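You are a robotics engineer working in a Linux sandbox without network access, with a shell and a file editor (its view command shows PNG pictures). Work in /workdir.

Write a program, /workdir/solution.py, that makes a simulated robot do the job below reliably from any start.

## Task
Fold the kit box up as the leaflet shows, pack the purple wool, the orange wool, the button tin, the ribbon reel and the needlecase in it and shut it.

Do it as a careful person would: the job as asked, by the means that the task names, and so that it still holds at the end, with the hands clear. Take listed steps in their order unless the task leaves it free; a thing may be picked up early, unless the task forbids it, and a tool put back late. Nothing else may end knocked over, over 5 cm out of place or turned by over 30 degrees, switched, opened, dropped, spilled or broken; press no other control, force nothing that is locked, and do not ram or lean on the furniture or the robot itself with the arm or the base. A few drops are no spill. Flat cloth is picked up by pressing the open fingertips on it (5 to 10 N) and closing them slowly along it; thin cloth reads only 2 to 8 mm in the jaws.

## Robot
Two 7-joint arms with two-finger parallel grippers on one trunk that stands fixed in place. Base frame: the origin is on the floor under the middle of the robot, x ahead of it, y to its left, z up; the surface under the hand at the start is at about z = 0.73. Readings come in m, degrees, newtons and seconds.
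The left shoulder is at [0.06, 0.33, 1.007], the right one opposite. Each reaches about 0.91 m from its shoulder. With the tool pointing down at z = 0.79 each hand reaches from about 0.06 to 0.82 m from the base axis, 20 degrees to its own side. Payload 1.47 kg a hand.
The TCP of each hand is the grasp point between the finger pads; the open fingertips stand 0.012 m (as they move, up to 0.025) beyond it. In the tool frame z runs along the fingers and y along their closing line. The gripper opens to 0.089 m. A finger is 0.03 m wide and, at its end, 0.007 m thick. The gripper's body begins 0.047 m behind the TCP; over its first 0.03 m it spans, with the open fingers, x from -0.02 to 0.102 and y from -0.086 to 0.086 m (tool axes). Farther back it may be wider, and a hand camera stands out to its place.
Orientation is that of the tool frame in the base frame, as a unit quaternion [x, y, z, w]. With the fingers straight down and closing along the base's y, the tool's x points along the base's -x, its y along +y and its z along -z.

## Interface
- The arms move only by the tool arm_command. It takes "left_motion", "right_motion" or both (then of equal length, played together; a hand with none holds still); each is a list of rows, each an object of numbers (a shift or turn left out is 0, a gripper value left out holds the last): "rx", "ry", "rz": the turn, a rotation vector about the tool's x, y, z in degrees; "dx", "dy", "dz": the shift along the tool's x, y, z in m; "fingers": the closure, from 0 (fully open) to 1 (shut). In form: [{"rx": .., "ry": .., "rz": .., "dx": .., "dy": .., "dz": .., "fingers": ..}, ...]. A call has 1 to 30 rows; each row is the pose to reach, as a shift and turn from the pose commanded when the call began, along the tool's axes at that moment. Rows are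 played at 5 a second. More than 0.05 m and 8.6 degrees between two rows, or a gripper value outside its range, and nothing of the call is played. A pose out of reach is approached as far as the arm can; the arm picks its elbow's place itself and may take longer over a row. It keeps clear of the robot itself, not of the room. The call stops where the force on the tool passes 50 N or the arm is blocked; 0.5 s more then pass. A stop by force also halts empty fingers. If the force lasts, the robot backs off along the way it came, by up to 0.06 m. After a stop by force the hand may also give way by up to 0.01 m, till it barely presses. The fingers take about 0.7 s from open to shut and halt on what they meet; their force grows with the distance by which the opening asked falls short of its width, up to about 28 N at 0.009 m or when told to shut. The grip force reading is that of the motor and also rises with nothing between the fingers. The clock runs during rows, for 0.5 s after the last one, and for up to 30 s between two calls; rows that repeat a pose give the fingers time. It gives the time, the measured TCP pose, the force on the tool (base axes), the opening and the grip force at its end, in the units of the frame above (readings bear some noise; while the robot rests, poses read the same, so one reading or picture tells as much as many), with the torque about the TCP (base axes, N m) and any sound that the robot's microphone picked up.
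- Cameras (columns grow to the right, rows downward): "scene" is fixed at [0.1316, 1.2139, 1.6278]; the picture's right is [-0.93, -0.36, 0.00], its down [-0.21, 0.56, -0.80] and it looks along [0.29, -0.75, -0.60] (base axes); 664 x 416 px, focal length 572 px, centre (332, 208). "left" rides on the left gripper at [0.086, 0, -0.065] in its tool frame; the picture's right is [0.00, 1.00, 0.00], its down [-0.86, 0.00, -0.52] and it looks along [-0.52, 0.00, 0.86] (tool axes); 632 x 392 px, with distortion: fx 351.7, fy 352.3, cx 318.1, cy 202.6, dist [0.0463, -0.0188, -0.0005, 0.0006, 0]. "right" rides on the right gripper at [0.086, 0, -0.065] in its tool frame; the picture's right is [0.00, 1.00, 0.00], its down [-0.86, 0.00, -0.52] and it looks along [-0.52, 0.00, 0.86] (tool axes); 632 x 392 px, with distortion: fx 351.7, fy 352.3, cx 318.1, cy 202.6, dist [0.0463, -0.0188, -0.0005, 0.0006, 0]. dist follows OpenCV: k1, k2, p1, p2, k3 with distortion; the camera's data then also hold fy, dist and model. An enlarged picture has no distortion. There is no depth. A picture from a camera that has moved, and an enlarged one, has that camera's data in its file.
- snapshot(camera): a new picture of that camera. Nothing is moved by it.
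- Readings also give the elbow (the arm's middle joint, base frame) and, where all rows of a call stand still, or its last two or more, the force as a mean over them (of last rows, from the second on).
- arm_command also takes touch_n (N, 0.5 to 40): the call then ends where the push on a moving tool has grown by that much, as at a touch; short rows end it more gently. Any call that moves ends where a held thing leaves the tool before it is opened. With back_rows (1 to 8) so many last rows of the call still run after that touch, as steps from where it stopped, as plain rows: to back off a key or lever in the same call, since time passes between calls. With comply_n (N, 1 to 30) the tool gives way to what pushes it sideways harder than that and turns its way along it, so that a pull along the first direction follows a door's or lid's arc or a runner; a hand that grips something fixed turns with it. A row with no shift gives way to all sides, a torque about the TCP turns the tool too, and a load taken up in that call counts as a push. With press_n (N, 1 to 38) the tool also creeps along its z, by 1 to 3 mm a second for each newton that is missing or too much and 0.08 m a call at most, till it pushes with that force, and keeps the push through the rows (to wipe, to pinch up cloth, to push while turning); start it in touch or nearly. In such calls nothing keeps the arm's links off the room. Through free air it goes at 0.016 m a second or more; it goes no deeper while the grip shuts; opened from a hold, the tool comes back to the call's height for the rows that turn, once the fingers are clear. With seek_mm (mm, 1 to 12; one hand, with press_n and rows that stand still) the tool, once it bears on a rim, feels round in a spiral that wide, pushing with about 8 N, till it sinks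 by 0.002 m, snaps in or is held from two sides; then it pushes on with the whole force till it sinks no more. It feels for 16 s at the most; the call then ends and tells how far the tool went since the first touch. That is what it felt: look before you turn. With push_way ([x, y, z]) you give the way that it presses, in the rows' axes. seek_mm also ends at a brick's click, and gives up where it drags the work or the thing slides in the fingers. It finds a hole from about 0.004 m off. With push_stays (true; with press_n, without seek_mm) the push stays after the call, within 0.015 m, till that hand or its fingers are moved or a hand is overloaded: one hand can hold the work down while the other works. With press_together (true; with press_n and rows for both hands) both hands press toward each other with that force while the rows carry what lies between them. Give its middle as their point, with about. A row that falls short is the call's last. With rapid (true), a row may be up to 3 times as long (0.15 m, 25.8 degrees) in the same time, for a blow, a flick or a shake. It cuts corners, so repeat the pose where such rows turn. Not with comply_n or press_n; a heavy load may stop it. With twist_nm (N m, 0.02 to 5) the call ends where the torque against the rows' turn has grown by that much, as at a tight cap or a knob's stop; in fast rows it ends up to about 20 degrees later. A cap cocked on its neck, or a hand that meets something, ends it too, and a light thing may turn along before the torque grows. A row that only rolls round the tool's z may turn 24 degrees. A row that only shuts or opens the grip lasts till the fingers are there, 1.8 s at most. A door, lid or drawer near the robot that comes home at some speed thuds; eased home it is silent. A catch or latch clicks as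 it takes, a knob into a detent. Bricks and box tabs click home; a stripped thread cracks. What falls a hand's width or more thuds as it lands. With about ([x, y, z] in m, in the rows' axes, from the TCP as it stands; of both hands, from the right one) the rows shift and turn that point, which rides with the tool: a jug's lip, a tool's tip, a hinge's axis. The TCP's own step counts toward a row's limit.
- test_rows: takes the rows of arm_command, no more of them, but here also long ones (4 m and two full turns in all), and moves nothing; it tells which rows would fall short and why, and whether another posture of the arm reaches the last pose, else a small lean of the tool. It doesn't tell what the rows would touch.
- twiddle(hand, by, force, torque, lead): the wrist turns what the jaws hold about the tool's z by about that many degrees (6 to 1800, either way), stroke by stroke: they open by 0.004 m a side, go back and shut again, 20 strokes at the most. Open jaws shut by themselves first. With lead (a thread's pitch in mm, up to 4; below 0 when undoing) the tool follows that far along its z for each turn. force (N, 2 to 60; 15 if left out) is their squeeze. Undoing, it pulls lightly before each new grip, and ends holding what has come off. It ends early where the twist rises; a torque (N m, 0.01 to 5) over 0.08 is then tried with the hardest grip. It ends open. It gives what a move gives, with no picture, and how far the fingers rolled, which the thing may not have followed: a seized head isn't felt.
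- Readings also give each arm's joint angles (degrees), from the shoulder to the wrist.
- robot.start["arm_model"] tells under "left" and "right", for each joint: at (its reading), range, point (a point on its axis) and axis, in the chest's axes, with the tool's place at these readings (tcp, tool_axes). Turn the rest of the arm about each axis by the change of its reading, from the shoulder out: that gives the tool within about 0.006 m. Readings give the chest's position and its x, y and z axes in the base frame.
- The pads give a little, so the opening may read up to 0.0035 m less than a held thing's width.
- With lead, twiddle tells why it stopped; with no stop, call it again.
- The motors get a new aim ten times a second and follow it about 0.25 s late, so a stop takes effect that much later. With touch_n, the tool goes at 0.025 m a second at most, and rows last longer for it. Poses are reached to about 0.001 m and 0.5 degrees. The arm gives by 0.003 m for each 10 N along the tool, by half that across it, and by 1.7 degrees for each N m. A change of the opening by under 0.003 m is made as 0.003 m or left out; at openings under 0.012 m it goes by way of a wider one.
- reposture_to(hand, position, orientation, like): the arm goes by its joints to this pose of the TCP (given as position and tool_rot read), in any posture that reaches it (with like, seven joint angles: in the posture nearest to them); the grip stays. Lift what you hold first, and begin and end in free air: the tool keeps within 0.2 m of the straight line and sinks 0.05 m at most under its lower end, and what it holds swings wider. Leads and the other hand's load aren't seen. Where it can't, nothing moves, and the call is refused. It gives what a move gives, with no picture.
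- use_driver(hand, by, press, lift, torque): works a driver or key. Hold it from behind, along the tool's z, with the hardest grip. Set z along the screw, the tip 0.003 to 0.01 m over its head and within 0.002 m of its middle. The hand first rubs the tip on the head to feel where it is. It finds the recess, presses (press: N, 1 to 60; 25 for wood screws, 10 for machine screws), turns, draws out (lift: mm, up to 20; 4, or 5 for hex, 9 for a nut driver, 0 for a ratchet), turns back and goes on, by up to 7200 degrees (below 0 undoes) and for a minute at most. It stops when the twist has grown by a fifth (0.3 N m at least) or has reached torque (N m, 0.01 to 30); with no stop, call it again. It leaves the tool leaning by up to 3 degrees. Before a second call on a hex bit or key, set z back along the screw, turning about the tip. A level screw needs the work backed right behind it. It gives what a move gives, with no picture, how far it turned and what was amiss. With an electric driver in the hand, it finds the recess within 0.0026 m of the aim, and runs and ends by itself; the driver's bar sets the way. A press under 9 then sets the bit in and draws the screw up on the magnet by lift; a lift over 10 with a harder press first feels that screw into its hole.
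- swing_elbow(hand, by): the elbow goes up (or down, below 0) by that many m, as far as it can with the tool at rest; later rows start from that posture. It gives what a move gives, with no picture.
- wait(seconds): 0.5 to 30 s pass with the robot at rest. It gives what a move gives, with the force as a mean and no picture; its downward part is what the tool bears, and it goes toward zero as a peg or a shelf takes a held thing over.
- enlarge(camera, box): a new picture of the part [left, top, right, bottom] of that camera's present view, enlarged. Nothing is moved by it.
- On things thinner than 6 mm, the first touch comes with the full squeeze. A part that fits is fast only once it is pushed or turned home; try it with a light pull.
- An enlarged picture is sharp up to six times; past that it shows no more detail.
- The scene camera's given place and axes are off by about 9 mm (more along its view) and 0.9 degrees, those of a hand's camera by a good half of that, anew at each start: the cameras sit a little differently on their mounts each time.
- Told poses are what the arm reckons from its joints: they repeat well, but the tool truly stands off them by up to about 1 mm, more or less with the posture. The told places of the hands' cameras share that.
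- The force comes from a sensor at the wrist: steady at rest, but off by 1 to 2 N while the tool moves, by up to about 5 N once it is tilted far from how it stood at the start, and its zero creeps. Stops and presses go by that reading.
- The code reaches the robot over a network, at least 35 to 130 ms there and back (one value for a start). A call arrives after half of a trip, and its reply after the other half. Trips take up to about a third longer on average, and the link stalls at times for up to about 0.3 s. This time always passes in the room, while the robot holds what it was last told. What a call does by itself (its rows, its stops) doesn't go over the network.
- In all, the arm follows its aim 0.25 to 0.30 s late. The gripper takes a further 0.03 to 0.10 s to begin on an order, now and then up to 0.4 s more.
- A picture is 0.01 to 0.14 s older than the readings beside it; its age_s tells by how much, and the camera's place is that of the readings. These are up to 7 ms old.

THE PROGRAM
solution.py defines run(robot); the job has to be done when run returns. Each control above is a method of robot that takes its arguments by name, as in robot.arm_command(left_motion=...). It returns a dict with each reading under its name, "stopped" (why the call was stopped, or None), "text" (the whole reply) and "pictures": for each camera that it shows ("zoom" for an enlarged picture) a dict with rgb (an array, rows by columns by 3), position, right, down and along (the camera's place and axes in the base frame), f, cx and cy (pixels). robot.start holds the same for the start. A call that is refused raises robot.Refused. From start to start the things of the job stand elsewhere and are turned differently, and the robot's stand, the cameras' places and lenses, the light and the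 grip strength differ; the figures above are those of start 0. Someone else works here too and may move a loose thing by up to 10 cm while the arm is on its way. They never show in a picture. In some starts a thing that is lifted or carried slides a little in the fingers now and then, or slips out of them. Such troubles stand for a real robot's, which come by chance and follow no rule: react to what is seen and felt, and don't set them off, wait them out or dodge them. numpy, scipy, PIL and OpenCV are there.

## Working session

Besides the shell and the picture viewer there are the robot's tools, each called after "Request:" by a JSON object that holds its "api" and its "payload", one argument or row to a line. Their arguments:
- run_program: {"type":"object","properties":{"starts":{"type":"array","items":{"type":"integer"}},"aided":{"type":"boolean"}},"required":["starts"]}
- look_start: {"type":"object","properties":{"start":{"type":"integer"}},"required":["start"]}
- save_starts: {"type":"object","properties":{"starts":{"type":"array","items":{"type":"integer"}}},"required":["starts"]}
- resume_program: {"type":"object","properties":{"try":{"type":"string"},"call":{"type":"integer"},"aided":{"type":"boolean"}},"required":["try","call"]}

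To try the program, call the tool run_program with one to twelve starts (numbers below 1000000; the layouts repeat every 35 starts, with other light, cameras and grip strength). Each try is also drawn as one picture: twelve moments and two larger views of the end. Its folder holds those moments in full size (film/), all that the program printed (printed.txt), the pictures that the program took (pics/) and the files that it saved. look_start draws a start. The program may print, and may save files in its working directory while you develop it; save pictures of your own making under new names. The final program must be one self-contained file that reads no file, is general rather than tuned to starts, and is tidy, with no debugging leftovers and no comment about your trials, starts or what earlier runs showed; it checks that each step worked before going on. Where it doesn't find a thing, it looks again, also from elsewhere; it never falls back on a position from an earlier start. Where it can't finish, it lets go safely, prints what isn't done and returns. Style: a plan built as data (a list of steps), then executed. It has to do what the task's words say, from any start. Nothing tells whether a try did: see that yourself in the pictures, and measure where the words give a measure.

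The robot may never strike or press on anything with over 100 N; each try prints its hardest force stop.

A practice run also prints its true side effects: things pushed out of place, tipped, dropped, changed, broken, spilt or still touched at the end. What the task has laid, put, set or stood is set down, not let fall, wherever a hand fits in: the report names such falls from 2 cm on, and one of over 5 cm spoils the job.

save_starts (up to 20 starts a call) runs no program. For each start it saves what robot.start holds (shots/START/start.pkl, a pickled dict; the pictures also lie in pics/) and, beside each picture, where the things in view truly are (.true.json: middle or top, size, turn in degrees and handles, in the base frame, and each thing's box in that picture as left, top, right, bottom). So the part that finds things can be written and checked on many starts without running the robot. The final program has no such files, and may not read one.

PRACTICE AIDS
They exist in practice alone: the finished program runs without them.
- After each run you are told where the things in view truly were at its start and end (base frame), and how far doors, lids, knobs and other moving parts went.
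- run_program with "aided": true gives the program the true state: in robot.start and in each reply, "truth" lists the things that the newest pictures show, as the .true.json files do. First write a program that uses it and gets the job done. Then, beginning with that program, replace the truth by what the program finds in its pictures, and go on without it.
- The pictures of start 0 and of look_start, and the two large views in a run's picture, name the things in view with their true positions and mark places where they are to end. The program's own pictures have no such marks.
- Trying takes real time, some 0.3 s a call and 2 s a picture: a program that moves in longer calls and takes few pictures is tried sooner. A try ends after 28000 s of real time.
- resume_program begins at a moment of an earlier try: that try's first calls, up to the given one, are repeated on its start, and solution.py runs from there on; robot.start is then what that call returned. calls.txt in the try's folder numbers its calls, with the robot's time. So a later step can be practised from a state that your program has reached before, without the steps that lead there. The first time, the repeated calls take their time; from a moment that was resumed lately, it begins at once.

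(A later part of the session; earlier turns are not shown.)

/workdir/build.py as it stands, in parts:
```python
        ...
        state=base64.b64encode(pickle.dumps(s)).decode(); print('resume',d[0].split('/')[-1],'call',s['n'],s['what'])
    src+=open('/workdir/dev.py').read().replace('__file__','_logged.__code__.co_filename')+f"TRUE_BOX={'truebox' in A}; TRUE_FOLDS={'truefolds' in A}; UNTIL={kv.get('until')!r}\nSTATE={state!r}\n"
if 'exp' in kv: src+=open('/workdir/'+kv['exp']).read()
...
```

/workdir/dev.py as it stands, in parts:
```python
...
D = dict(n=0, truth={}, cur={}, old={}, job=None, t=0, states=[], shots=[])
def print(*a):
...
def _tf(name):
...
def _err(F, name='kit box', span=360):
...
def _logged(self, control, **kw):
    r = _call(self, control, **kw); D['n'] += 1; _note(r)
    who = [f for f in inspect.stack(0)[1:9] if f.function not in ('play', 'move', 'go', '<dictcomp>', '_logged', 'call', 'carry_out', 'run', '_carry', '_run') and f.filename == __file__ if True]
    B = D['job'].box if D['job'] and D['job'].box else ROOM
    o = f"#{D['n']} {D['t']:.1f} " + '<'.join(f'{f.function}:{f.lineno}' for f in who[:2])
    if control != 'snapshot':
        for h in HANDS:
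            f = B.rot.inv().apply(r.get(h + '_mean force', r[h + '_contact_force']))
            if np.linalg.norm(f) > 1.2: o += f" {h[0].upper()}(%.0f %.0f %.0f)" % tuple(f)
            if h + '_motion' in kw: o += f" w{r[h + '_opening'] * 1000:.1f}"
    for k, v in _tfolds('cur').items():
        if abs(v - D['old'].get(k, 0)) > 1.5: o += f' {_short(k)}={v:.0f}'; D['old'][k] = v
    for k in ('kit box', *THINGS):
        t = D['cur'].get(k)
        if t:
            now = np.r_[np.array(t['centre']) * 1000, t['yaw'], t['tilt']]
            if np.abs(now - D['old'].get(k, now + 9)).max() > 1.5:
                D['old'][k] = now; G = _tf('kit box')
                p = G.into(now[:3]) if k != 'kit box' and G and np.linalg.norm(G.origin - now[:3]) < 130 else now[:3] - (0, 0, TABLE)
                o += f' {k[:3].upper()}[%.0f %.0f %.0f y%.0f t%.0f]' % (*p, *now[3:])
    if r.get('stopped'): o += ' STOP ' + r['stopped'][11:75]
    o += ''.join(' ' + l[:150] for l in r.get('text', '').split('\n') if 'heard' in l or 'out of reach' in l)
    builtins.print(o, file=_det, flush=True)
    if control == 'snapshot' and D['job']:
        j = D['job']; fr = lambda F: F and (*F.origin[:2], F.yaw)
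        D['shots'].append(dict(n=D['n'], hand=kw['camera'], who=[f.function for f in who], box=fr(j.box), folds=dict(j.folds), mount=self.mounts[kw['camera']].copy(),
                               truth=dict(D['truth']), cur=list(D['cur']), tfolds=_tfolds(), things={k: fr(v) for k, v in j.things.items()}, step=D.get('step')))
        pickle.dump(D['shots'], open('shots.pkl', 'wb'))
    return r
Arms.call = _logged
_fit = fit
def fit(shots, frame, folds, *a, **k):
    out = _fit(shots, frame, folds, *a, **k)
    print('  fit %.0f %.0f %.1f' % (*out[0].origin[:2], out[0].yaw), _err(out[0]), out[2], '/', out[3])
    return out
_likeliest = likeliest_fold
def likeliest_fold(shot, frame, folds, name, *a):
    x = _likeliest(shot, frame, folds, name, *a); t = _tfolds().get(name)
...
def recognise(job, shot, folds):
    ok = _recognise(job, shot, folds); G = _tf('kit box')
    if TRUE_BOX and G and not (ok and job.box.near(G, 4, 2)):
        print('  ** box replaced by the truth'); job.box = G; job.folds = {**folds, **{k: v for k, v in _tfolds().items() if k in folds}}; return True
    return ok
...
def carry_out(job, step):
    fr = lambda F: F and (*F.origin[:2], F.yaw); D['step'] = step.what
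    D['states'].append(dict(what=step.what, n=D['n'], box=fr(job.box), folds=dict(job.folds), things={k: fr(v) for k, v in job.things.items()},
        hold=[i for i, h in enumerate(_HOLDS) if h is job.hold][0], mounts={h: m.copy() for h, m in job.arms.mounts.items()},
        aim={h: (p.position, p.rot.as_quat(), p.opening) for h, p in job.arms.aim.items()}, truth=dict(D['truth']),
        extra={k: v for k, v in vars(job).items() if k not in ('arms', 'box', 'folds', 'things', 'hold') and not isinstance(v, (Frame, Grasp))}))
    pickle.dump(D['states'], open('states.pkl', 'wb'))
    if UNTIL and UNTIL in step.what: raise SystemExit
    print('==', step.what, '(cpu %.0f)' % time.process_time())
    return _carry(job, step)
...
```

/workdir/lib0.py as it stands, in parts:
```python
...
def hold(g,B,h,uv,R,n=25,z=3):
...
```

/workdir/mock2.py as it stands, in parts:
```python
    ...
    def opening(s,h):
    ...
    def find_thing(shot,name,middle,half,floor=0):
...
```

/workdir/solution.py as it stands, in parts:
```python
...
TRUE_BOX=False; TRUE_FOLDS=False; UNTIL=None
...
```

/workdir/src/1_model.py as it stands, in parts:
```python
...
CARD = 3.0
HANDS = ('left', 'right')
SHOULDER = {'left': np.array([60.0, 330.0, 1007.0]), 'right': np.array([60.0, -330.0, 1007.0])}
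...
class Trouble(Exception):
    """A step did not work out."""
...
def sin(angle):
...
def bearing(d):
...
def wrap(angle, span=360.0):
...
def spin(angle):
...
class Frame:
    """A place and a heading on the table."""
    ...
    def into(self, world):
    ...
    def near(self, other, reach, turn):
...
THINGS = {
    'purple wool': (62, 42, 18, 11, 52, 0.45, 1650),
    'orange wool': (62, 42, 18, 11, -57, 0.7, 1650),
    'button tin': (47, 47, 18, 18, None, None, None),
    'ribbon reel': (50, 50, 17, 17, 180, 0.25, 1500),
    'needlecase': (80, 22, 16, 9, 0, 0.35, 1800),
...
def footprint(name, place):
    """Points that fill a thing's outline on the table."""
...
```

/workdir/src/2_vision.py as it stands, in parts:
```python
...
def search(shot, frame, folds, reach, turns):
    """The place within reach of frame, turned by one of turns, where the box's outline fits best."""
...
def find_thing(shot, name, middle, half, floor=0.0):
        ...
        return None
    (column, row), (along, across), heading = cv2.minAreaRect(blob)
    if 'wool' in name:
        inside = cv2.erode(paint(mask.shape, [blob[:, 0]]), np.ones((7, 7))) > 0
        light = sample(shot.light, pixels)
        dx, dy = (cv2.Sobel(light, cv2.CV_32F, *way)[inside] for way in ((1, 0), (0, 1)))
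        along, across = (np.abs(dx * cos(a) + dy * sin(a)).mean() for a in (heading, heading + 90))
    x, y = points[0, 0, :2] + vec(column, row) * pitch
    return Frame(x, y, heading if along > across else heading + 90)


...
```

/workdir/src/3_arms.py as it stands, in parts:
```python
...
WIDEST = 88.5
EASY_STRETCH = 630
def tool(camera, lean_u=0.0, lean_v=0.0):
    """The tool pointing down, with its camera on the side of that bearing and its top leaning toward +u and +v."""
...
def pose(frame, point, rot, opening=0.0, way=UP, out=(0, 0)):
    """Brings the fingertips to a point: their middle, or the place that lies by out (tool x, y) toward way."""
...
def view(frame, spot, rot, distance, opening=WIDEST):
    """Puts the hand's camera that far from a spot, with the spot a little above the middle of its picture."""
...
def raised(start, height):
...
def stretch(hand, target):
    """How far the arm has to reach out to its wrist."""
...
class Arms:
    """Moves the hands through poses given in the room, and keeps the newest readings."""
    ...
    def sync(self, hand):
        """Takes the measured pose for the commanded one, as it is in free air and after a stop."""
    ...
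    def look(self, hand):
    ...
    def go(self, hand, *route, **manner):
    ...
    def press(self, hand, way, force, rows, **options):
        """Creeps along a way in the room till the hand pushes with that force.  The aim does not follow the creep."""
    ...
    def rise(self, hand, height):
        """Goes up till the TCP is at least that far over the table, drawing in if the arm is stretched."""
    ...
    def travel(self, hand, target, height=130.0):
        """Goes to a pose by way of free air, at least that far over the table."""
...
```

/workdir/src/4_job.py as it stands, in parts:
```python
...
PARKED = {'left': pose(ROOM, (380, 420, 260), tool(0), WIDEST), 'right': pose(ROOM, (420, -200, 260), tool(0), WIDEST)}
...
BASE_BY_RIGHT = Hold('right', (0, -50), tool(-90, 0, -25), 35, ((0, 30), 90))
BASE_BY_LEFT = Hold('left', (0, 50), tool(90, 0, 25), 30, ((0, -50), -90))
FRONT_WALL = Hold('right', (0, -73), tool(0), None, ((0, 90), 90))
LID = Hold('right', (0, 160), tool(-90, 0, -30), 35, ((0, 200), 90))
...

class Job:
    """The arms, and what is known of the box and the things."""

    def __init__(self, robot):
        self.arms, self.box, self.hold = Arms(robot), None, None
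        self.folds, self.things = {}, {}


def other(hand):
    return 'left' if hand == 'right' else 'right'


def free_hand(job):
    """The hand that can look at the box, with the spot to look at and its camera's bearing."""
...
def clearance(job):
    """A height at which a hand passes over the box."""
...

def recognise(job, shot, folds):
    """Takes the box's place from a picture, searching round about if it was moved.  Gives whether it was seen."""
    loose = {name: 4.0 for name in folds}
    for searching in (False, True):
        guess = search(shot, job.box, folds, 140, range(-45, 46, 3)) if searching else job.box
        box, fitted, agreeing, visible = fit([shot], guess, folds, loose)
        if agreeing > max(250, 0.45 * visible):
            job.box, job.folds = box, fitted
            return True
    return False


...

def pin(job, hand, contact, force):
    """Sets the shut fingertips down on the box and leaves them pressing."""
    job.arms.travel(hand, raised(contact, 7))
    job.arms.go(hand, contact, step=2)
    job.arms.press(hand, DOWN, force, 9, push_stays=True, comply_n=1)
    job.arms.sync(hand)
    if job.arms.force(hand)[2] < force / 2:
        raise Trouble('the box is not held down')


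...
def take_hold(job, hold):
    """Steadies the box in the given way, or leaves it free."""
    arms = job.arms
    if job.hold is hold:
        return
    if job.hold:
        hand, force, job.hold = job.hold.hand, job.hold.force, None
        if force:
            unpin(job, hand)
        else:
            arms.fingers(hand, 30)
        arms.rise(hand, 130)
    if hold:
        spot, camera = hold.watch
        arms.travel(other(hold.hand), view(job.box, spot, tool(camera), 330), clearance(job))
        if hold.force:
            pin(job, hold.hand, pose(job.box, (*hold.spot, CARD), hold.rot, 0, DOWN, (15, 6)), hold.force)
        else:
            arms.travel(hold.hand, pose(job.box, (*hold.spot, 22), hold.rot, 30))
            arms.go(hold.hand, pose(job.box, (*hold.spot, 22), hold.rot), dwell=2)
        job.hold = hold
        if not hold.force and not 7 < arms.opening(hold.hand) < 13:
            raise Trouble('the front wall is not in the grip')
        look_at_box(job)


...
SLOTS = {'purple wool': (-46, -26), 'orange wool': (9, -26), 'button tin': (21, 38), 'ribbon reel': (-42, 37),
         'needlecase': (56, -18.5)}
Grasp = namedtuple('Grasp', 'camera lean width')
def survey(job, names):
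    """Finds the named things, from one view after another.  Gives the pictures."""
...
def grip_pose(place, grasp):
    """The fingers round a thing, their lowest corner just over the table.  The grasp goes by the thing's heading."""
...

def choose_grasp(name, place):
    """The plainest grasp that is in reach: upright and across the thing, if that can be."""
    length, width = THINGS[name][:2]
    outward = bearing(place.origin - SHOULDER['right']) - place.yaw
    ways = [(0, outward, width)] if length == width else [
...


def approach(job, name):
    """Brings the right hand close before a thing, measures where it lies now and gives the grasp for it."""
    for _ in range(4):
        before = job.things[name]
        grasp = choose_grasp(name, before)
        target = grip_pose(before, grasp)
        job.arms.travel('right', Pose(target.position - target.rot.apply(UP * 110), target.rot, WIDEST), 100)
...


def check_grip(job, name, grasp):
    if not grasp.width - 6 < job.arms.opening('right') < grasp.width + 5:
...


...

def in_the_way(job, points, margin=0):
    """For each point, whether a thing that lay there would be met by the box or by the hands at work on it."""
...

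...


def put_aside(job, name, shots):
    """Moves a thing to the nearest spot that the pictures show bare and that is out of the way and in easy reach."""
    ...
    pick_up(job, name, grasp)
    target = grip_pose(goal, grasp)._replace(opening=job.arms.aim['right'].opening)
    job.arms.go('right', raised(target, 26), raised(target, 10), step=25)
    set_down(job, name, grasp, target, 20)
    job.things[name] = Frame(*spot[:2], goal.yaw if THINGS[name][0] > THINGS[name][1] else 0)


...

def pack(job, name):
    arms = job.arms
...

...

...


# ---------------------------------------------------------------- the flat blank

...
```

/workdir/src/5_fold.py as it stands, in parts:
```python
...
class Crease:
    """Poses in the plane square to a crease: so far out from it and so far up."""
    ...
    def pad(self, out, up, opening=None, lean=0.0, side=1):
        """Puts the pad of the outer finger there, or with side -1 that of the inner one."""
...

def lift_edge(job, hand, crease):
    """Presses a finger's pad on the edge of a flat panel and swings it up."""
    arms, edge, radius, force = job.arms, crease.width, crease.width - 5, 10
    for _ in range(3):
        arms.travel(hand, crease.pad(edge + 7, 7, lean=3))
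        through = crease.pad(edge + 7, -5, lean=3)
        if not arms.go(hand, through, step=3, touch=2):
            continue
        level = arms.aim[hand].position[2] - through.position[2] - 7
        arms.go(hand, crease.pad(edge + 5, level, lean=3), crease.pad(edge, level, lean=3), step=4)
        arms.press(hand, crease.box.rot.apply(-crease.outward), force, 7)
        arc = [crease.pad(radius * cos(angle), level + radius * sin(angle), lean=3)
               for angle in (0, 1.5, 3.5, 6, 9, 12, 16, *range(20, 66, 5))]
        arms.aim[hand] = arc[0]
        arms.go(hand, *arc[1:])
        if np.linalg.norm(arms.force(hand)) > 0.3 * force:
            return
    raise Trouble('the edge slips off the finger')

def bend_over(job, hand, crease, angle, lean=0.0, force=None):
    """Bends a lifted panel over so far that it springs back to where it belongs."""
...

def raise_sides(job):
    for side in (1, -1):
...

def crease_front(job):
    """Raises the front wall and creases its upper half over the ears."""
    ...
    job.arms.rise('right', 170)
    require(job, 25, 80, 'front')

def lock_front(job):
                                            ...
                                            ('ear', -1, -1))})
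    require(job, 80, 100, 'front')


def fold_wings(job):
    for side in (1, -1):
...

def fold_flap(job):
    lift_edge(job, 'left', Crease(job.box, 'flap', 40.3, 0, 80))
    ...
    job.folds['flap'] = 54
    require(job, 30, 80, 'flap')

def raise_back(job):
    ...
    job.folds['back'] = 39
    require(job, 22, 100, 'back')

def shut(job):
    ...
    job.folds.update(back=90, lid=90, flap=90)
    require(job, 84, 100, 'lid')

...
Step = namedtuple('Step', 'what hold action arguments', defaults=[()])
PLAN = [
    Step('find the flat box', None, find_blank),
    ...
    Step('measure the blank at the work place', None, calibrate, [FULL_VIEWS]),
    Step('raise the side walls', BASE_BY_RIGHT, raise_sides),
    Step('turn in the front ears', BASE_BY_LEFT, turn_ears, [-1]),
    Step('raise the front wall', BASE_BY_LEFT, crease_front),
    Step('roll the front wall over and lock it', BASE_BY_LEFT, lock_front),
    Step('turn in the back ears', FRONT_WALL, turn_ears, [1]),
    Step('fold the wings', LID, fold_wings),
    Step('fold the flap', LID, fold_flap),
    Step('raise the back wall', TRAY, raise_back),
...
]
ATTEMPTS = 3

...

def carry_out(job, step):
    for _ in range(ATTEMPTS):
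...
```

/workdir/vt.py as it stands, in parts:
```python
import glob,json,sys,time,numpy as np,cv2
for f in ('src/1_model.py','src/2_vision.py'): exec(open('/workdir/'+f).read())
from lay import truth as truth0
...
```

```bash
cd /workdir && cp -r src src_060 && python3 - <<'E'
import re
def sub(f,a,b,n=1):
    s=open(f).read(); assert s.count(a)>=1,(f,a); 
    if n==1: assert s.count(a)==1,(f,a,s.count(a))
    open(f,'w').write(s.replace(a,b))
def between(f,a,b,new):
    s=open(f).read(); i=s.index(a); j=s.index(b,i) if b else len(s); open(f,'w').write(s[:i]+new+s[j:])
V,J,F='src/2_vision.py','src/4_job.py','src/5_fold.py'
sub(V,"    return Frame(x, y, heading if along > across else heading + 90)","    return Frame(x, y, 0 if length == width else heading if along > across else heading + 90)")

between(J,"class Job:","def other(",'''class Job:
    """The arms, and what is known of the box and the things."""

    def __init__(self, robot):
        self.arms, self.box, self.hold, self.carried = Arms(robot), None, None, None
        self.folds, self.things = {}, {}


''')
between(J,"def recognise(","def pin(",'''def recognise(job, shot):
    """Takes the box's place from a picture, seeking it also round about.  Gives whether it was seen."""
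    guesses = (job.box, search(shot, job.box, job.folds, 140, range(-45, 46, 3)))
    box, folds, agreeing, visible = max((fit([shot], guess, job.folds, dict.fromkeys(job.folds, 4.0))
                                         for guess in guesses), key=lambda result: result[2])
    if agreeing < max(250, 0.3 * visible):
        return False
    job.box, job.folds = box, folds
    return True


def look_at_box(job):
    """Measures the box's place, from one side after another till a picture agrees.  Gives that picture."""
    hand, spot, camera = free_hand(job)
    for swing, distance in ((0, 330), (-50 if camera > 0 else 50, 380), (0, 450)):
        job.arms.travel(hand, view(job.box, spot, tool(camera + swing), distance), clearance(job))
        shot = job.arms.look(hand)
        if recognise(job, shot):
            return shot
    raise Trouble('the box is not to be seen')


def require(job, crease, least):
    """Checks in a new picture that a crease has stayed bent by at least that angle."""
    shot = look_at_box(job)
    angle = likeliest_fold(shot, job.box, job.folds, crease)
    if angle < least:
        job.folds[crease] = angle
        raise Trouble(f'the crease stands at only {angle:.0f} degrees')


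''')
sub(J,'''        job.hold = hold
        if not hold.force and not 7 < arms.opening(hold.hand) < 13:
            raise Trouble('the front wall is not in the grip')
        look_at_box(job)
''','''        job.hold, expected = hold, job.box
        if not hold.force and not 7 < arms.opening(hold.hand) < 13:
            raise Trouble('the front wall is not in the grip')
        look_at_box(job)
        if not job.box.near(expected, 15, 6):
            raise Trouble('the box has moved')
''')
sub(J,"    job.things[name] = Frame(*spot[:2], goal.yaw if THINGS[name][0] > THINGS[name][1] else 0)\n","    job.things[name] = Frame(*spot[:2], goal.yaw if THINGS[name][0] > THINGS[name][1] else 0)\n")
between(J,"def choose_grasp(","def approach(",'''def crowded(job, name, grasp):
    """Whether an open finger would come down on another thing or on the box."""
    spread = min(grasp.width + 28, WIDEST) / 2 + 5
    fingers = job.things[name].out(spin(grasp.camera).apply(
        [(x, y, 0) for x in (-15, 0, 15) for y in (-spread, spread)]))
    neighbours = np.vstack([footprint(other, place) for other, place in job.things.items() if other != name])
    u, v, _ = job.box.into(fingers).T
    return np.linalg.norm(fingers[:, None] - neighbours, axis=2).min() < 9 or ((abs(u) < 110) & (abs(v) < 90)).any()


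def choose_grasp(job, name):
    """The plainest grasp that is in reach and has room: upright and across the thing, if that can be."""
    place, (length, width) = job.things[name], THINGS[name][:2]
    outward = bearing(place.origin - SHOULDER['right']) - place.yaw
    if length == width:
        ways = [(abs(askew) / 10, outward + askew, width) for askew in range(-75, 91, 15)]
    else:
        ways = [(abs(askew), askew, width) for askew in range(-30, 31, 10)] + [(length - 25, 90, length)]
    options = []
    for cost, camera, span in ways:
        for lean in (0, 15, 25, 35, 45, 55):
            usual = outward if lean else -10 - place.yaw
            grasp = Grasp(usual + wrap(camera - usual, 180), lean, span)
            strain = max(0.0, stretch('right', raised(grip_pose(place, grasp), 30)) - EASY_STRETCH + 8)
            options.append((cost + lean + 8 * strain + 100 * crowded(job, name, grasp), grasp))
    return min(options)[1]


''')
sub(J,'''        before = job.things[name]
        grasp = choose_grasp(name, before)
''','''        before, grasp = job.things[name], choose_grasp(job, name)
''')
between(J,"def check_grip(","def in_the_way(",'''def check_grip(job):
    name, grasp = job.carried
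    if not grasp.width - 6 < job.arms.opening('right') < grasp.width + 5:
        raise Trouble(f'the {name} is not in the grip')


def pick_up(job, name, grasp):
    arms, opened = job.arms, grip_pose(job.things[name], grasp)._replace(opening=min(grasp.width + 28, WIDEST))
    arms.go('right', raised(opened, 55), step=45)
    if arms.go('right', opened, step=5, touch=4):
        raise Trouble(f'the fingers met something beside the {name}')
    arms.fingers('right', grasp.width - 10)
    job.carried = name, grasp
    check_grip(job)
    carry(job, raised(opened, 6), raised(opened, 26), step=10)


def carry(job, *route, step=25):
    job.arms.go('right', *(target._replace(opening=job.arms.aim['right'].opening) for target in route), step=step)
    check_grip(job)


def set_down(job, target, spread):
    """Lowers the held thing till it bears, and lets go."""
    arms = job.arms
    touched = arms.go('right', raised(target, -6)._replace(opening=arms.aim['right'].opening), step=4, touch=3)
    if not touched or arms.aim['right'].position[2] > target.position[2] + 22:
        raise Trouble(f'the {job.carried[0]} found no rest')
    arms.fingers('right', min(arms.opening('right') + spread, WIDEST))
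    job.carried = None
    arms.rise('right', 130)


def put_back(job):
    """Returns a thing that is still in the fingers to where it was taken from."""
    name, grasp = job.carried
    job.arms.sync('right')
    if job.arms.opening('right') > job.arms.aim['right'].opening + 3:
        target = grip_pose(job.things[name], grasp)
        job.arms.rise('right', 70)
        job.arms.go('right', raised(target, 66)._replace(opening=job.arms.aim['right'].opening))
        set_down(job, target, 20)


''')
sub(J,'''    target = grip_pose(goal, grasp)._replace(opening=job.arms.aim['right'].opening)
    job.arms.go('right', raised(target, 26), raised(target, 10), step=25)
    set_down(job, name, grasp, target, 20)
''','''    target = grip_pose(goal, grasp)
    carry(job, raised(target, 26))
    set_down(job, target, 20)
''')
between(J,"def pack(","# ---------------------------------------------------------------- the flat blank",'''def packed(job, name):
    """Whether a thing lies in the box, clear of the strips that the lid's wings and flap will need."""
    u, v, _ = job.box.into(footprint(name, job.things[name])).T
    return abs(u).max() < 88 and -64 < v.min() and v.max() < 74


def pack(job, name):
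    def over_box(spot, height):
        return pose(job.box, (*spot, 4 + height), tool(-90), grasp.width)

    job.arms.travel('left', PARKED['left'], clearance(job))
    grasp = approach(job, name)
    if packed(job, name):
        return
    if grasp.lean or grasp.width != THINGS[name][1]:
        put_aside(job, name, survey(job, [name]))
        grasp = approach(job, name)
    pick_up(job, name, grasp)
    u, v, _ = job.box.into(job.things[name].origin)
    if v > -135:
        carry(job, raised(job.arms.aim['right'], 40), over_box(np.clip((u, v), -150, 150), 66))
    else:
        carry(job, over_box((SLOTS[name][0], -135), 26), over_box((SLOTS[name][0], -135), 64))
    carry(job, over_box(SLOTS[name], 64))
    set_down(job, over_box(SLOTS[name], CARD), 6)
    place = find_thing(look_at_box(job), name, job.box.origin, 150, CARD)
    job.things[name] = place or job.things[name]
    if not packed(job, name):
        raise Trouble(f'the {name} does not lie well in the box')


''')

between(F,"def lift_edge(","def bend_over(",'''def lift_edge(job, hand, crease):
    """Presses a finger's pad on the edge of a flat panel and swings it up, leaning in under it."""
    arms, edge, radius = job.arms, crease.width, crease.width - 5
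    arms.travel(hand, crease.pad(edge + 7, 7, lean=3))
    through = crease.pad(edge + 7, -5, lean=3)
    if not arms.go(hand, through, step=3, touch=2):
        raise Trouble('the table is not where it should be')
    level = arms.aim[hand].position[2] - through.position[2] - 7.5
    arms.go(hand, crease.pad(edge + 5, level, lean=3), crease.pad(edge, level, lean=3), step=4)
    arms.press(hand, crease.box.rot.apply(-crease.outward), 10, 7)
    heights = (0, 1.5, 3, 4.5, 7, 10, *(radius * sin(angle) for angle in range(20, 66, 5)))
    arc = [crease.pad(np.sqrt(radius ** 2 - up ** 2), level + up, lean=min(3 + 4 * up, 22)) for up in heights]
    arms.aim[hand] = arc[0]
    arms.go(hand, *arc[1:], step=10)


''')
between(F,"def raise_sides(","def crease_front(",'''def raise_side(job, side):
    crease = Crease(job.box, ('side', side), 48.5, 90, 80)
    lift_edge(job, 'left', crease)
    bend_over(job, 'left', crease, 160, force=31)
    job.folds.update({('side', side): 90, ('ear', side, 1): -37, ('ear', side, -1): -37})
    require(job, ('side', side), 75)


def turn_ear(job, side, end):
    """Sweeps an ear inward with the shut fingertips, well past square."""
    def tips(*places):
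        return [pose(job.box, (side * u, end * (73.3 + beyond), height), tool(0, side * lean, 30 * end), 0,
                     (0, -end, 0), (0, 7)) for u, beyond, lean, height in places]

    arms, hand = job.arms, other(job.hold.hand)
    arms.travel(hand, *tips((165, 26, 8, 14)))
    arms.go(hand, *tips((135, 38, 8, 14), (100, 42, 8, 14), (77, 34, 8, 14)), step=14)
    arms.go(hand, *tips((58, 15, 2, 14), (53, -3, -3, 14), (53, -28, -8, 14), (62, -37, -8, 14)), step=12, dwell=16)
    arms.go(hand, *tips((50, -25, -8, 14), (50, -3, -3, 14), (50, 22, 0, 14), (50, 22, 0, 85)), step=20)
    job.folds['ear', side, end] = 86
    require(job, ('ear', side, end), 20)


''')
sub(F,"require(job, 25, 80, 'front')","require(job, 'front', 30)")
sub(F,"require(job, 80, 100, 'front')","require(job, 'front', 80)")
between(F,"def fold_wings(","def fold_flap(",'''def fold_wing(job, side):
    crease = Crease(job.box, ('wing', side), 41, 90, 80)
    lift_edge(job, 'left', crease)
    bend_over(job, 'left', crease, 184)
    job.folds['wing', side] = 90
    require(job, ('wing', side), 78)


''')
sub(F,"require(job, 30, 80, 'flap')","require(job, 'flap', 30)")
sub(F,"require(job, 22, 100, 'back')","require(job, 'back', 22)")
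sub(F,"require(job, 84, 100, 'lid')","require(job, 'lid', 80)")
sub(F,"    Step('raise the side walls', BASE_BY_RIGHT, raise_sides),\n    Step('turn in the front ears', BASE_BY_LEFT, turn_ears, [-1]),\n",
"    *(Step(f'raise the {name} side', BASE_BY_RIGHT, raise_side, [side]) for name, side in SIDES),\n    *(Step(f'turn in the {name} front ear', BASE_BY_LEFT, turn_ear, [side, -1]) for name, side in SIDES),\n")
sub(F,"    Step('turn in the back ears', FRONT_WALL, turn_ears, [1]),\n    Step('fold the wings', LID, fold_wings),\n",
"    *(Step(f'turn in the {name} back ear', FRONT_WALL, turn_ear, [side, 1]) for name, side in SIDES),\n    *(Step(f'fold the {name} wing', LID, fold_wing, [side]) for name, side in SIDES),\n")
sub(F,"PLAN = [","SIDES = (('right', 1), ('left', -1))\nPLAN = [")
between(F,"ATTEMPTS = 3","def carry_out(",'''ATTEMPTS = 4


def let_go(job):
    """Sets down what is carried and brings both hands up clear of the box, the steadying one last."""
    arms = job.arms
    if job.carried:
        with suppress(Trouble):
            put_back(job)
        job.carried = None
    for hand in HANDS if job.hold and job.hold.hand == 'right' else HANDS[::-1]:
        with suppress(Trouble):
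            if job.hold and hand == job.hold.hand:
                take_hold(job, None)
            arms.sync(hand)
            arms.fingers(hand, min(max(arms.aim[hand].opening, arms.opening(hand) + 10), WIDEST))
            arms.rise(hand, 200)


''')
E
sed -i 's/def recognise(job, shot, folds):/def recognise(job, shot):\n    folds = job.folds/; s/ok = _recognise(job, shot, folds)/ok = _recognise(job, shot)/' dev.py
python3 - <<'E'
s=open('/workdir/dev.py').read()
a=s.index("_fit = fit"); b=s.index("_likeliest =")
s=s[:a]+'''_fit = fit
def fit(shots, frame, folds, *a, **k):
    out = _fit(shots, frame, folds, *a, **k)
    D['fits'] = D.get('fits', []) + ['%s %d/%d' % (_err(out[0]), out[2], out[3])]
    if inspect.stack(0)[1].function != '<genexpr>': print('  fit %.0f %.0f %.1f' % (*out[0].origin[:2], out[0].yaw), D['fits'][-1])
    return out
'''+s[b:]
s=s.replace("G = _tf('kit box')\n    if TRUE_BOX","G = _tf('kit box')\n    print('  box %.0f %.0f %.1f' % (*job.box.origin[:2], job.box.yaw), ok, *D['fits'][-2:])\n    if TRUE_BOX")
s=s.replace("k not in ('arms', 'box', 'folds', 'things', 'hold')","k not in ('arms', 'box', 'folds', 'things', 'hold', 'carried')")
open('/workdir/dev.py','w').write(s)
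E
python3 build.py; cat mock2.py | head -70
```

```text
"""kinematic dry run of src/*: mock2.py start [step substring ...]; FW=x,y,yaw BW=x,y,yaw override the work places"""
import sys,os,glob,inspect,numpy as np
import mock as M
from lay import truth as truth0
def build(start,fw=None,bw=None):
    src=''.join(open(f).read() for f in sorted(glob.glob('/workdir/src/[1-5]*.py')))
    import re
    if fw: src=re.sub(r'WORK = Frame\(.*\)',f'WORK = Frame({fw})',src)
    if bw: src=re.sub(r'BACK_WORK = Frame\(.*\)',f'BACK_WORK = Frame({bw})',src)
    G={}; exec(compile(src,'sol','exec'),G); Frame=G['Frame']; T=truth0(start)
    fr=lambda t: Frame(*np.array(t['centre'][:2])*1000,t['yaw'])
    W={'box':fr(T['kit box']),**{n:fr(T[n]) for n in G['THINGS']}}; edge=min(W[n].origin[1] for n in G['THINGS'])-90
    callers=lambda: [f.function for f in inspect.stack(0)[1:8]]
    A=G['Arms']; A.look=lambda s,h: None; A.force=lambda s,h: np.array([0,0,50.])
    def opening(s,h):
        c=callers()
        return 9.6 if c[1]=='take_hold' else 3 if c[1]=='raise_back' else s.reply[h+'_opening']*1000+(10 if c[1]=='check_grip' else 0)
    A.opening=opening
    go=A.go
    def go2(s,h,*r,**k):
        x=go(s,h,*r,**k); return True if callers()[1]=='set_down' else x
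    A.go=go2
    G['recognise']=lambda job,shot,folds: True
    G['likeliest_fold']=lambda shot,box,folds,name: folds[name]
    def fit(shots,frame,folds,*a,**k):
        if 'square_blank' in callers() and J[0].box is G['WORK']: W['box']=G['WORK']
        return W['box'],folds,1000,1000
    G['fit']=fit; G['search']=lambda *a: None
    def find_thing(shot,name,middle,half,floor=0):
        return Frame(*middle[:2],0) if floor else J[0].things.get(name,W[name])
    G['find_thing']=find_thing
    G['bare_table']=lambda shot,spots,r: (spots[:,1]>edge+r)&(spots[:,0]>190+r)&np.all([np.linalg.norm(spots-J[0].things.get(n,W[n]).origin,axis=1)>r+25 for n in G['THINGS']],0)
    m=M.Mock([]); J=[G['Job'](m)]
    return G,m,J[0],W
def dry(start,only=(),fw=None,bw=None,rep=None):
    G,m,job,W=build(start,fw,bw)
    for step in G['PLAN']:
        skip=only and not any(o in step.what for o in only)
        if skip:
            m.check=lambda e: None
            if step.action.__name__ in('make_room','pack','calibrate','square_blank'):
                if step.action.__name__=='square_blank': job.box=W['box']=G['WORK']
                if step.action.__name__=='make_room': job.things={n:W[n] for n in G['THINGS']}
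                continue
        else: m.__dict__.pop('check',None)
        try:
            G['take_hold'](job,step.hold); step.action(job,*step.arguments)
        except G['Trouble'] as t: print('TROUBLE',step.what,t)
        if not skip: (rep or (lambda m,s,job: m.report(s.what[:22])))(m,step,job)
        if only and not any(o in s.what for s in G['PLAN'][G['PLAN'].index(step)+1:] for o in only): break
    return job
if __name__=='__main__':
    dry(int(sys.argv[1]),sys.argv[2:],os.environ.get('FW'),os.environ.get('BW'))
```

```bash
cd /workdir && cat > ed.py <<'E'
V,A,J,F='src/2_vision.py','src/3_arms.py','src/4_job.py','src/5_fold.py'
def sub(f,a,b):
    s=open(f).read(); assert s.count(a)==1,(f,a,s.count(a))
    open(f,'w').write(s.replace(a,b))
def between(f,a,b,new):
    s=open(f).read(); i=s.index(a); j=s.index(b,i) if b else len(s); open(f,'w').write(s[:i]+new+s[j:])
E
python3 - <<'E'
from ed import *
sub(J,"footprint(other, place) for other, place in job.things.items() if other != name","footprint(each, place) for each, place in job.things.items() if each != name")
between(J,"def put_back(","def in_the_way(",'''def put_back(job):
    """Returns a thing that is still in the fingers to where it was taken from."""
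    arms, (name, grasp) = job.arms, job.carried
    target = grip_pose(job.things[name], grasp)._replace(opening=arms.aim['right'].opening)
    arms.sync('right')
    if arms.opening('right') > target.opening + 3:
        if np.linalg.norm((arms.aim['right'].position - target.position)[:2]) > 5:
            arms.travel('right', raised(target, 26), 90)
        set_down(job, target, 20)


''')
sub(J,"    job.things[name] = place or job.things[name]\n","    job.things[name] = place or Frame(*job.box.out((*SLOTS[name], 0))[:2], job.box.yaw + 90)\n")
s=open('mock2.py').read()
s=s.replace("lambda job,shot,folds: True","lambda job,shot: True").replace("return Frame(*middle[:2],0) if floor else","return None if floor else")
s=s.replace("x=go(s,h,*r,**k); return True if callers()[1]=='set_down' else x","x=go(s,h,*r,**k); return True if callers()[1] in('set_down','lift_edge') else x")
open('mock2.py','w').write(s)
E
python3 mock2.py 0 2>&1 | cut -c1-200
```

```text
find the flat box      t=   8 gap  139 | l reach 455 j7  25 low 217 | r reach 391 j4  52 low 217
measure the blank wher t=  20 gap  275 | l reach 458 j4  22 low 217 | r reach 391 j4  52 low 217
make room for folding  t=  91 gap  240 | l reach 353 j4  43 low 217 | r reach 603 j7  43 low  64
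lay the blank square   t= 131 gap  183 | l reach 481 j7  25 low  48 | r reach 432 j4  48 low  48
measure the blank at t t= 163 gap  136 | l reach 411 j4  24 low 217 | r reach 536 j7  38 low 217
raise the right side   t= 198 gap    8 | l reach 579 j4  54 low  40 | r reach 474 j4  52 low  31
raise the left side    t= 222 gap    7 | l reach 411 j7   0 low  55 ERR 142 | r reach 473 j7  68 low  31
turn in the right fron t= 254 gap   71 | l reach 411 j4  47 low  31 | r reach 583 j7  38 low  31
turn in the left front t= 275 gap   71 | l reach 369 j4  47 low  31 | r reach 536 j4  33 low  36
raise the front wall   t= 300 gap   39 | l reach 369 j4  47 low  31 | r reach 536 j7  38 low  40
roll the front wall ov t= 335 gap   48 | l reach 369 j4  47 low  31 | r reach 536 j7  38 low  41
turn in the right back t= 367 gap   51 | l reach 575 j4  47 low  31 | r reach 536 j7  38 low  86
turn in the left back  t= 388 gap   51 | l reach 409 j4  12 low  36 | r reach 518 j2  81 low  86
fold the right wing    t= 419 gap   21 | l reach 560 j4  51 low  40 | r reach 617 j7  43 low  21
fold the left wing     t= 437 gap   21 | l reach 423 j4  20 low  55 | r reach 617 j7  44 low  21
fold the flap          t= 460 gap   25 | l reach 423 j4  49 low  55 | r reach 617 j7  44 low  21
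raise the back wall    t= 493 gap    6 | l reach 593 j7  35 low  47 | r reach 617 j7  40 low  21
pack the purple wool   t= 549 gap  141 | l reach 410 j4  43 low 217 | r reach 624 j7  29 low  21
pack the orange wool   t= 575 gap  155 | l reach 353 j4  43 low 217 | r reach 595 j7  33 low  65
pack the button tin    t= 626 gap  106 | l reach 353 j4  43 low 217 | r reach 627 j7  31 low  56
pack the ribbon reel   t= 652 gap   82 | l reach 353 j4  43 low 217 | r reach 616 j7  26 low  64
pack the needlecase    t= 675 gap  167 | l reach 353 j4  43 low 217 | r reach 629 j7  33 low  66
shut the lid           t= 725 gap   26 | l reach 546 j4  41 low  56 | r reach 578 j7  33 low  81
```

```bash
cd /workdir && for L in 3 10 15 18; do sed -i -E "s/lean=min\(3 \+ 4 \* up, [0-9]+\)/lean=min(3 + 4 * up, $L)/" src/5_fold.py; echo L=$L; python3 mock2.py 0 "right side" "left side" "wing" 2>&1 | cut -c1-200; done; sed -n 1,200p mock.py | grep -n "ERR\|def " 
```

```text
L=3
raise the right side   t=  45 gap    7 | l reach 506 j4  54 low  51 | r reach 474 j4  52 low  31
raise the left side    t=  69 gap    7 | l reach 411 j4  24 low  55 | r reach 473 j7  68 low  31
fold the right wing    t= 266 gap   21 | l reach 487 j4  51 low  51 | r reach 617 j7  43 low  21
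fold the left wing     t= 284 gap   21 | l reach 423 j4  23 low  55 | r reach 617 j7  44 low  21
L=10
raise the right side   t=  46 gap    8 | l reach 521 j4  54 low  48 | r reach 474 j4  52 low  31
raise the left side    t=  70 gap    8 | l reach 411 j4  20 low  55 | r reach 473 j7  68 low  31
fold the right wing    t= 266 gap   21 | l reach 501 j4  51 low  48 | r reach 617 j7  43 low  21
fold the left wing     t= 284 gap   21 | l reach 423 j4  19 low  55 | r reach 617 j7  44 low  21
L=15
raise the right side   t=  46 gap    8 | l reach 545 j4  54 low  43 | r reach 474 j4  52 low  31
raise the left side    t=  70 gap    8 | l reach 411 j7  13 low  55 | r reach 473 j7  68 low  31
fold the right wing    t= 266 gap   21 | l reach 526 j4  51 low  43 | r reach 617 j7  43 low  21
fold the left wing     t= 284 gap   21 | l reach 423 j4  18 low  55 | r reach 617 j7  44 low  21
L=18
raise the right side   t=  46 gap    8 | l reach 559 j4  54 low  43 | r reach 474 j4  52 low  31
raise the left side    t=  70 gap    8 | l reach 411 j7   0 low  55 ERR 18 | r reach 473 j7  68 low  31
fold the right wing    t= 266 gap   21 | l reach 540 j4  51 low  43 | r reach 617 j7  43 low  21
fold the left wing     t= 284 gap   21 | l reach 423 j4  19 low  55 | r reach 617 j7  44 low  21
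7:def rod(a,t):
10:    def __init__(s,h):
13:    def fk(s,q):
18:    def ik(s,p,R,q=None,n=40):
27:def tipz(w): y=w/2+0.026003-0.035; return 0.012+np.sqrt(0.055**2-y*y)-0.042039
28:def box(x0,x1,y0,y1,z0,z1,d=12):
31:def shape(w):
40:    def __init__(s,truth):
43:    def reply(s,stopped=None):
48:    def body(s,h):
53:    def check(s,err):
62:    def report(s,tag):
66:        for k in 'lr': o+=f" | {k} reach {w[k+'reach']*1000:3.0f} j{w[k+'lim'][1]} {w[k+'lim'][0]:3.0f} low {w[k+'low']*1000:3.0f}"+(f" ERR {w[k+'err']*1000:.0f}" if w[k+'err']>0.001 else '')
68:    def arm_command(s,left_motion=None,right_motion=None,**kw):
83:    def reposture_to(s,hand,position,orientation,like=None):
90:    def wait(s,seconds): s.t+=seconds; return s.reply()
91:    def snapshot(s,camera): return dict(s.reply(),pictures={camera:S['pictures'][camera]})
92:    def enlarge(s,camera,box): return dict(s.reply(),pictures={'zoom':S['pictures'][camera]})
98:    def say(self,tag,B=None):
```

```bash
cd /workdir && sed -i -E "s/lean=min\(3 \+ 4 \* up, [0-9]+\)/lean=min(3 + 4 * up, edge \/ 4.5)/" src/5_fold.py && grep -n "edge / 4.5" src/5_fold.py && python3 build.py
```

```text
35:    arc = [crease.pad(np.sqrt(radius ** 2 - up ** 2), level + up, lean=min(3 + 4 * up, edge / 4.5)) for up in heights]
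```

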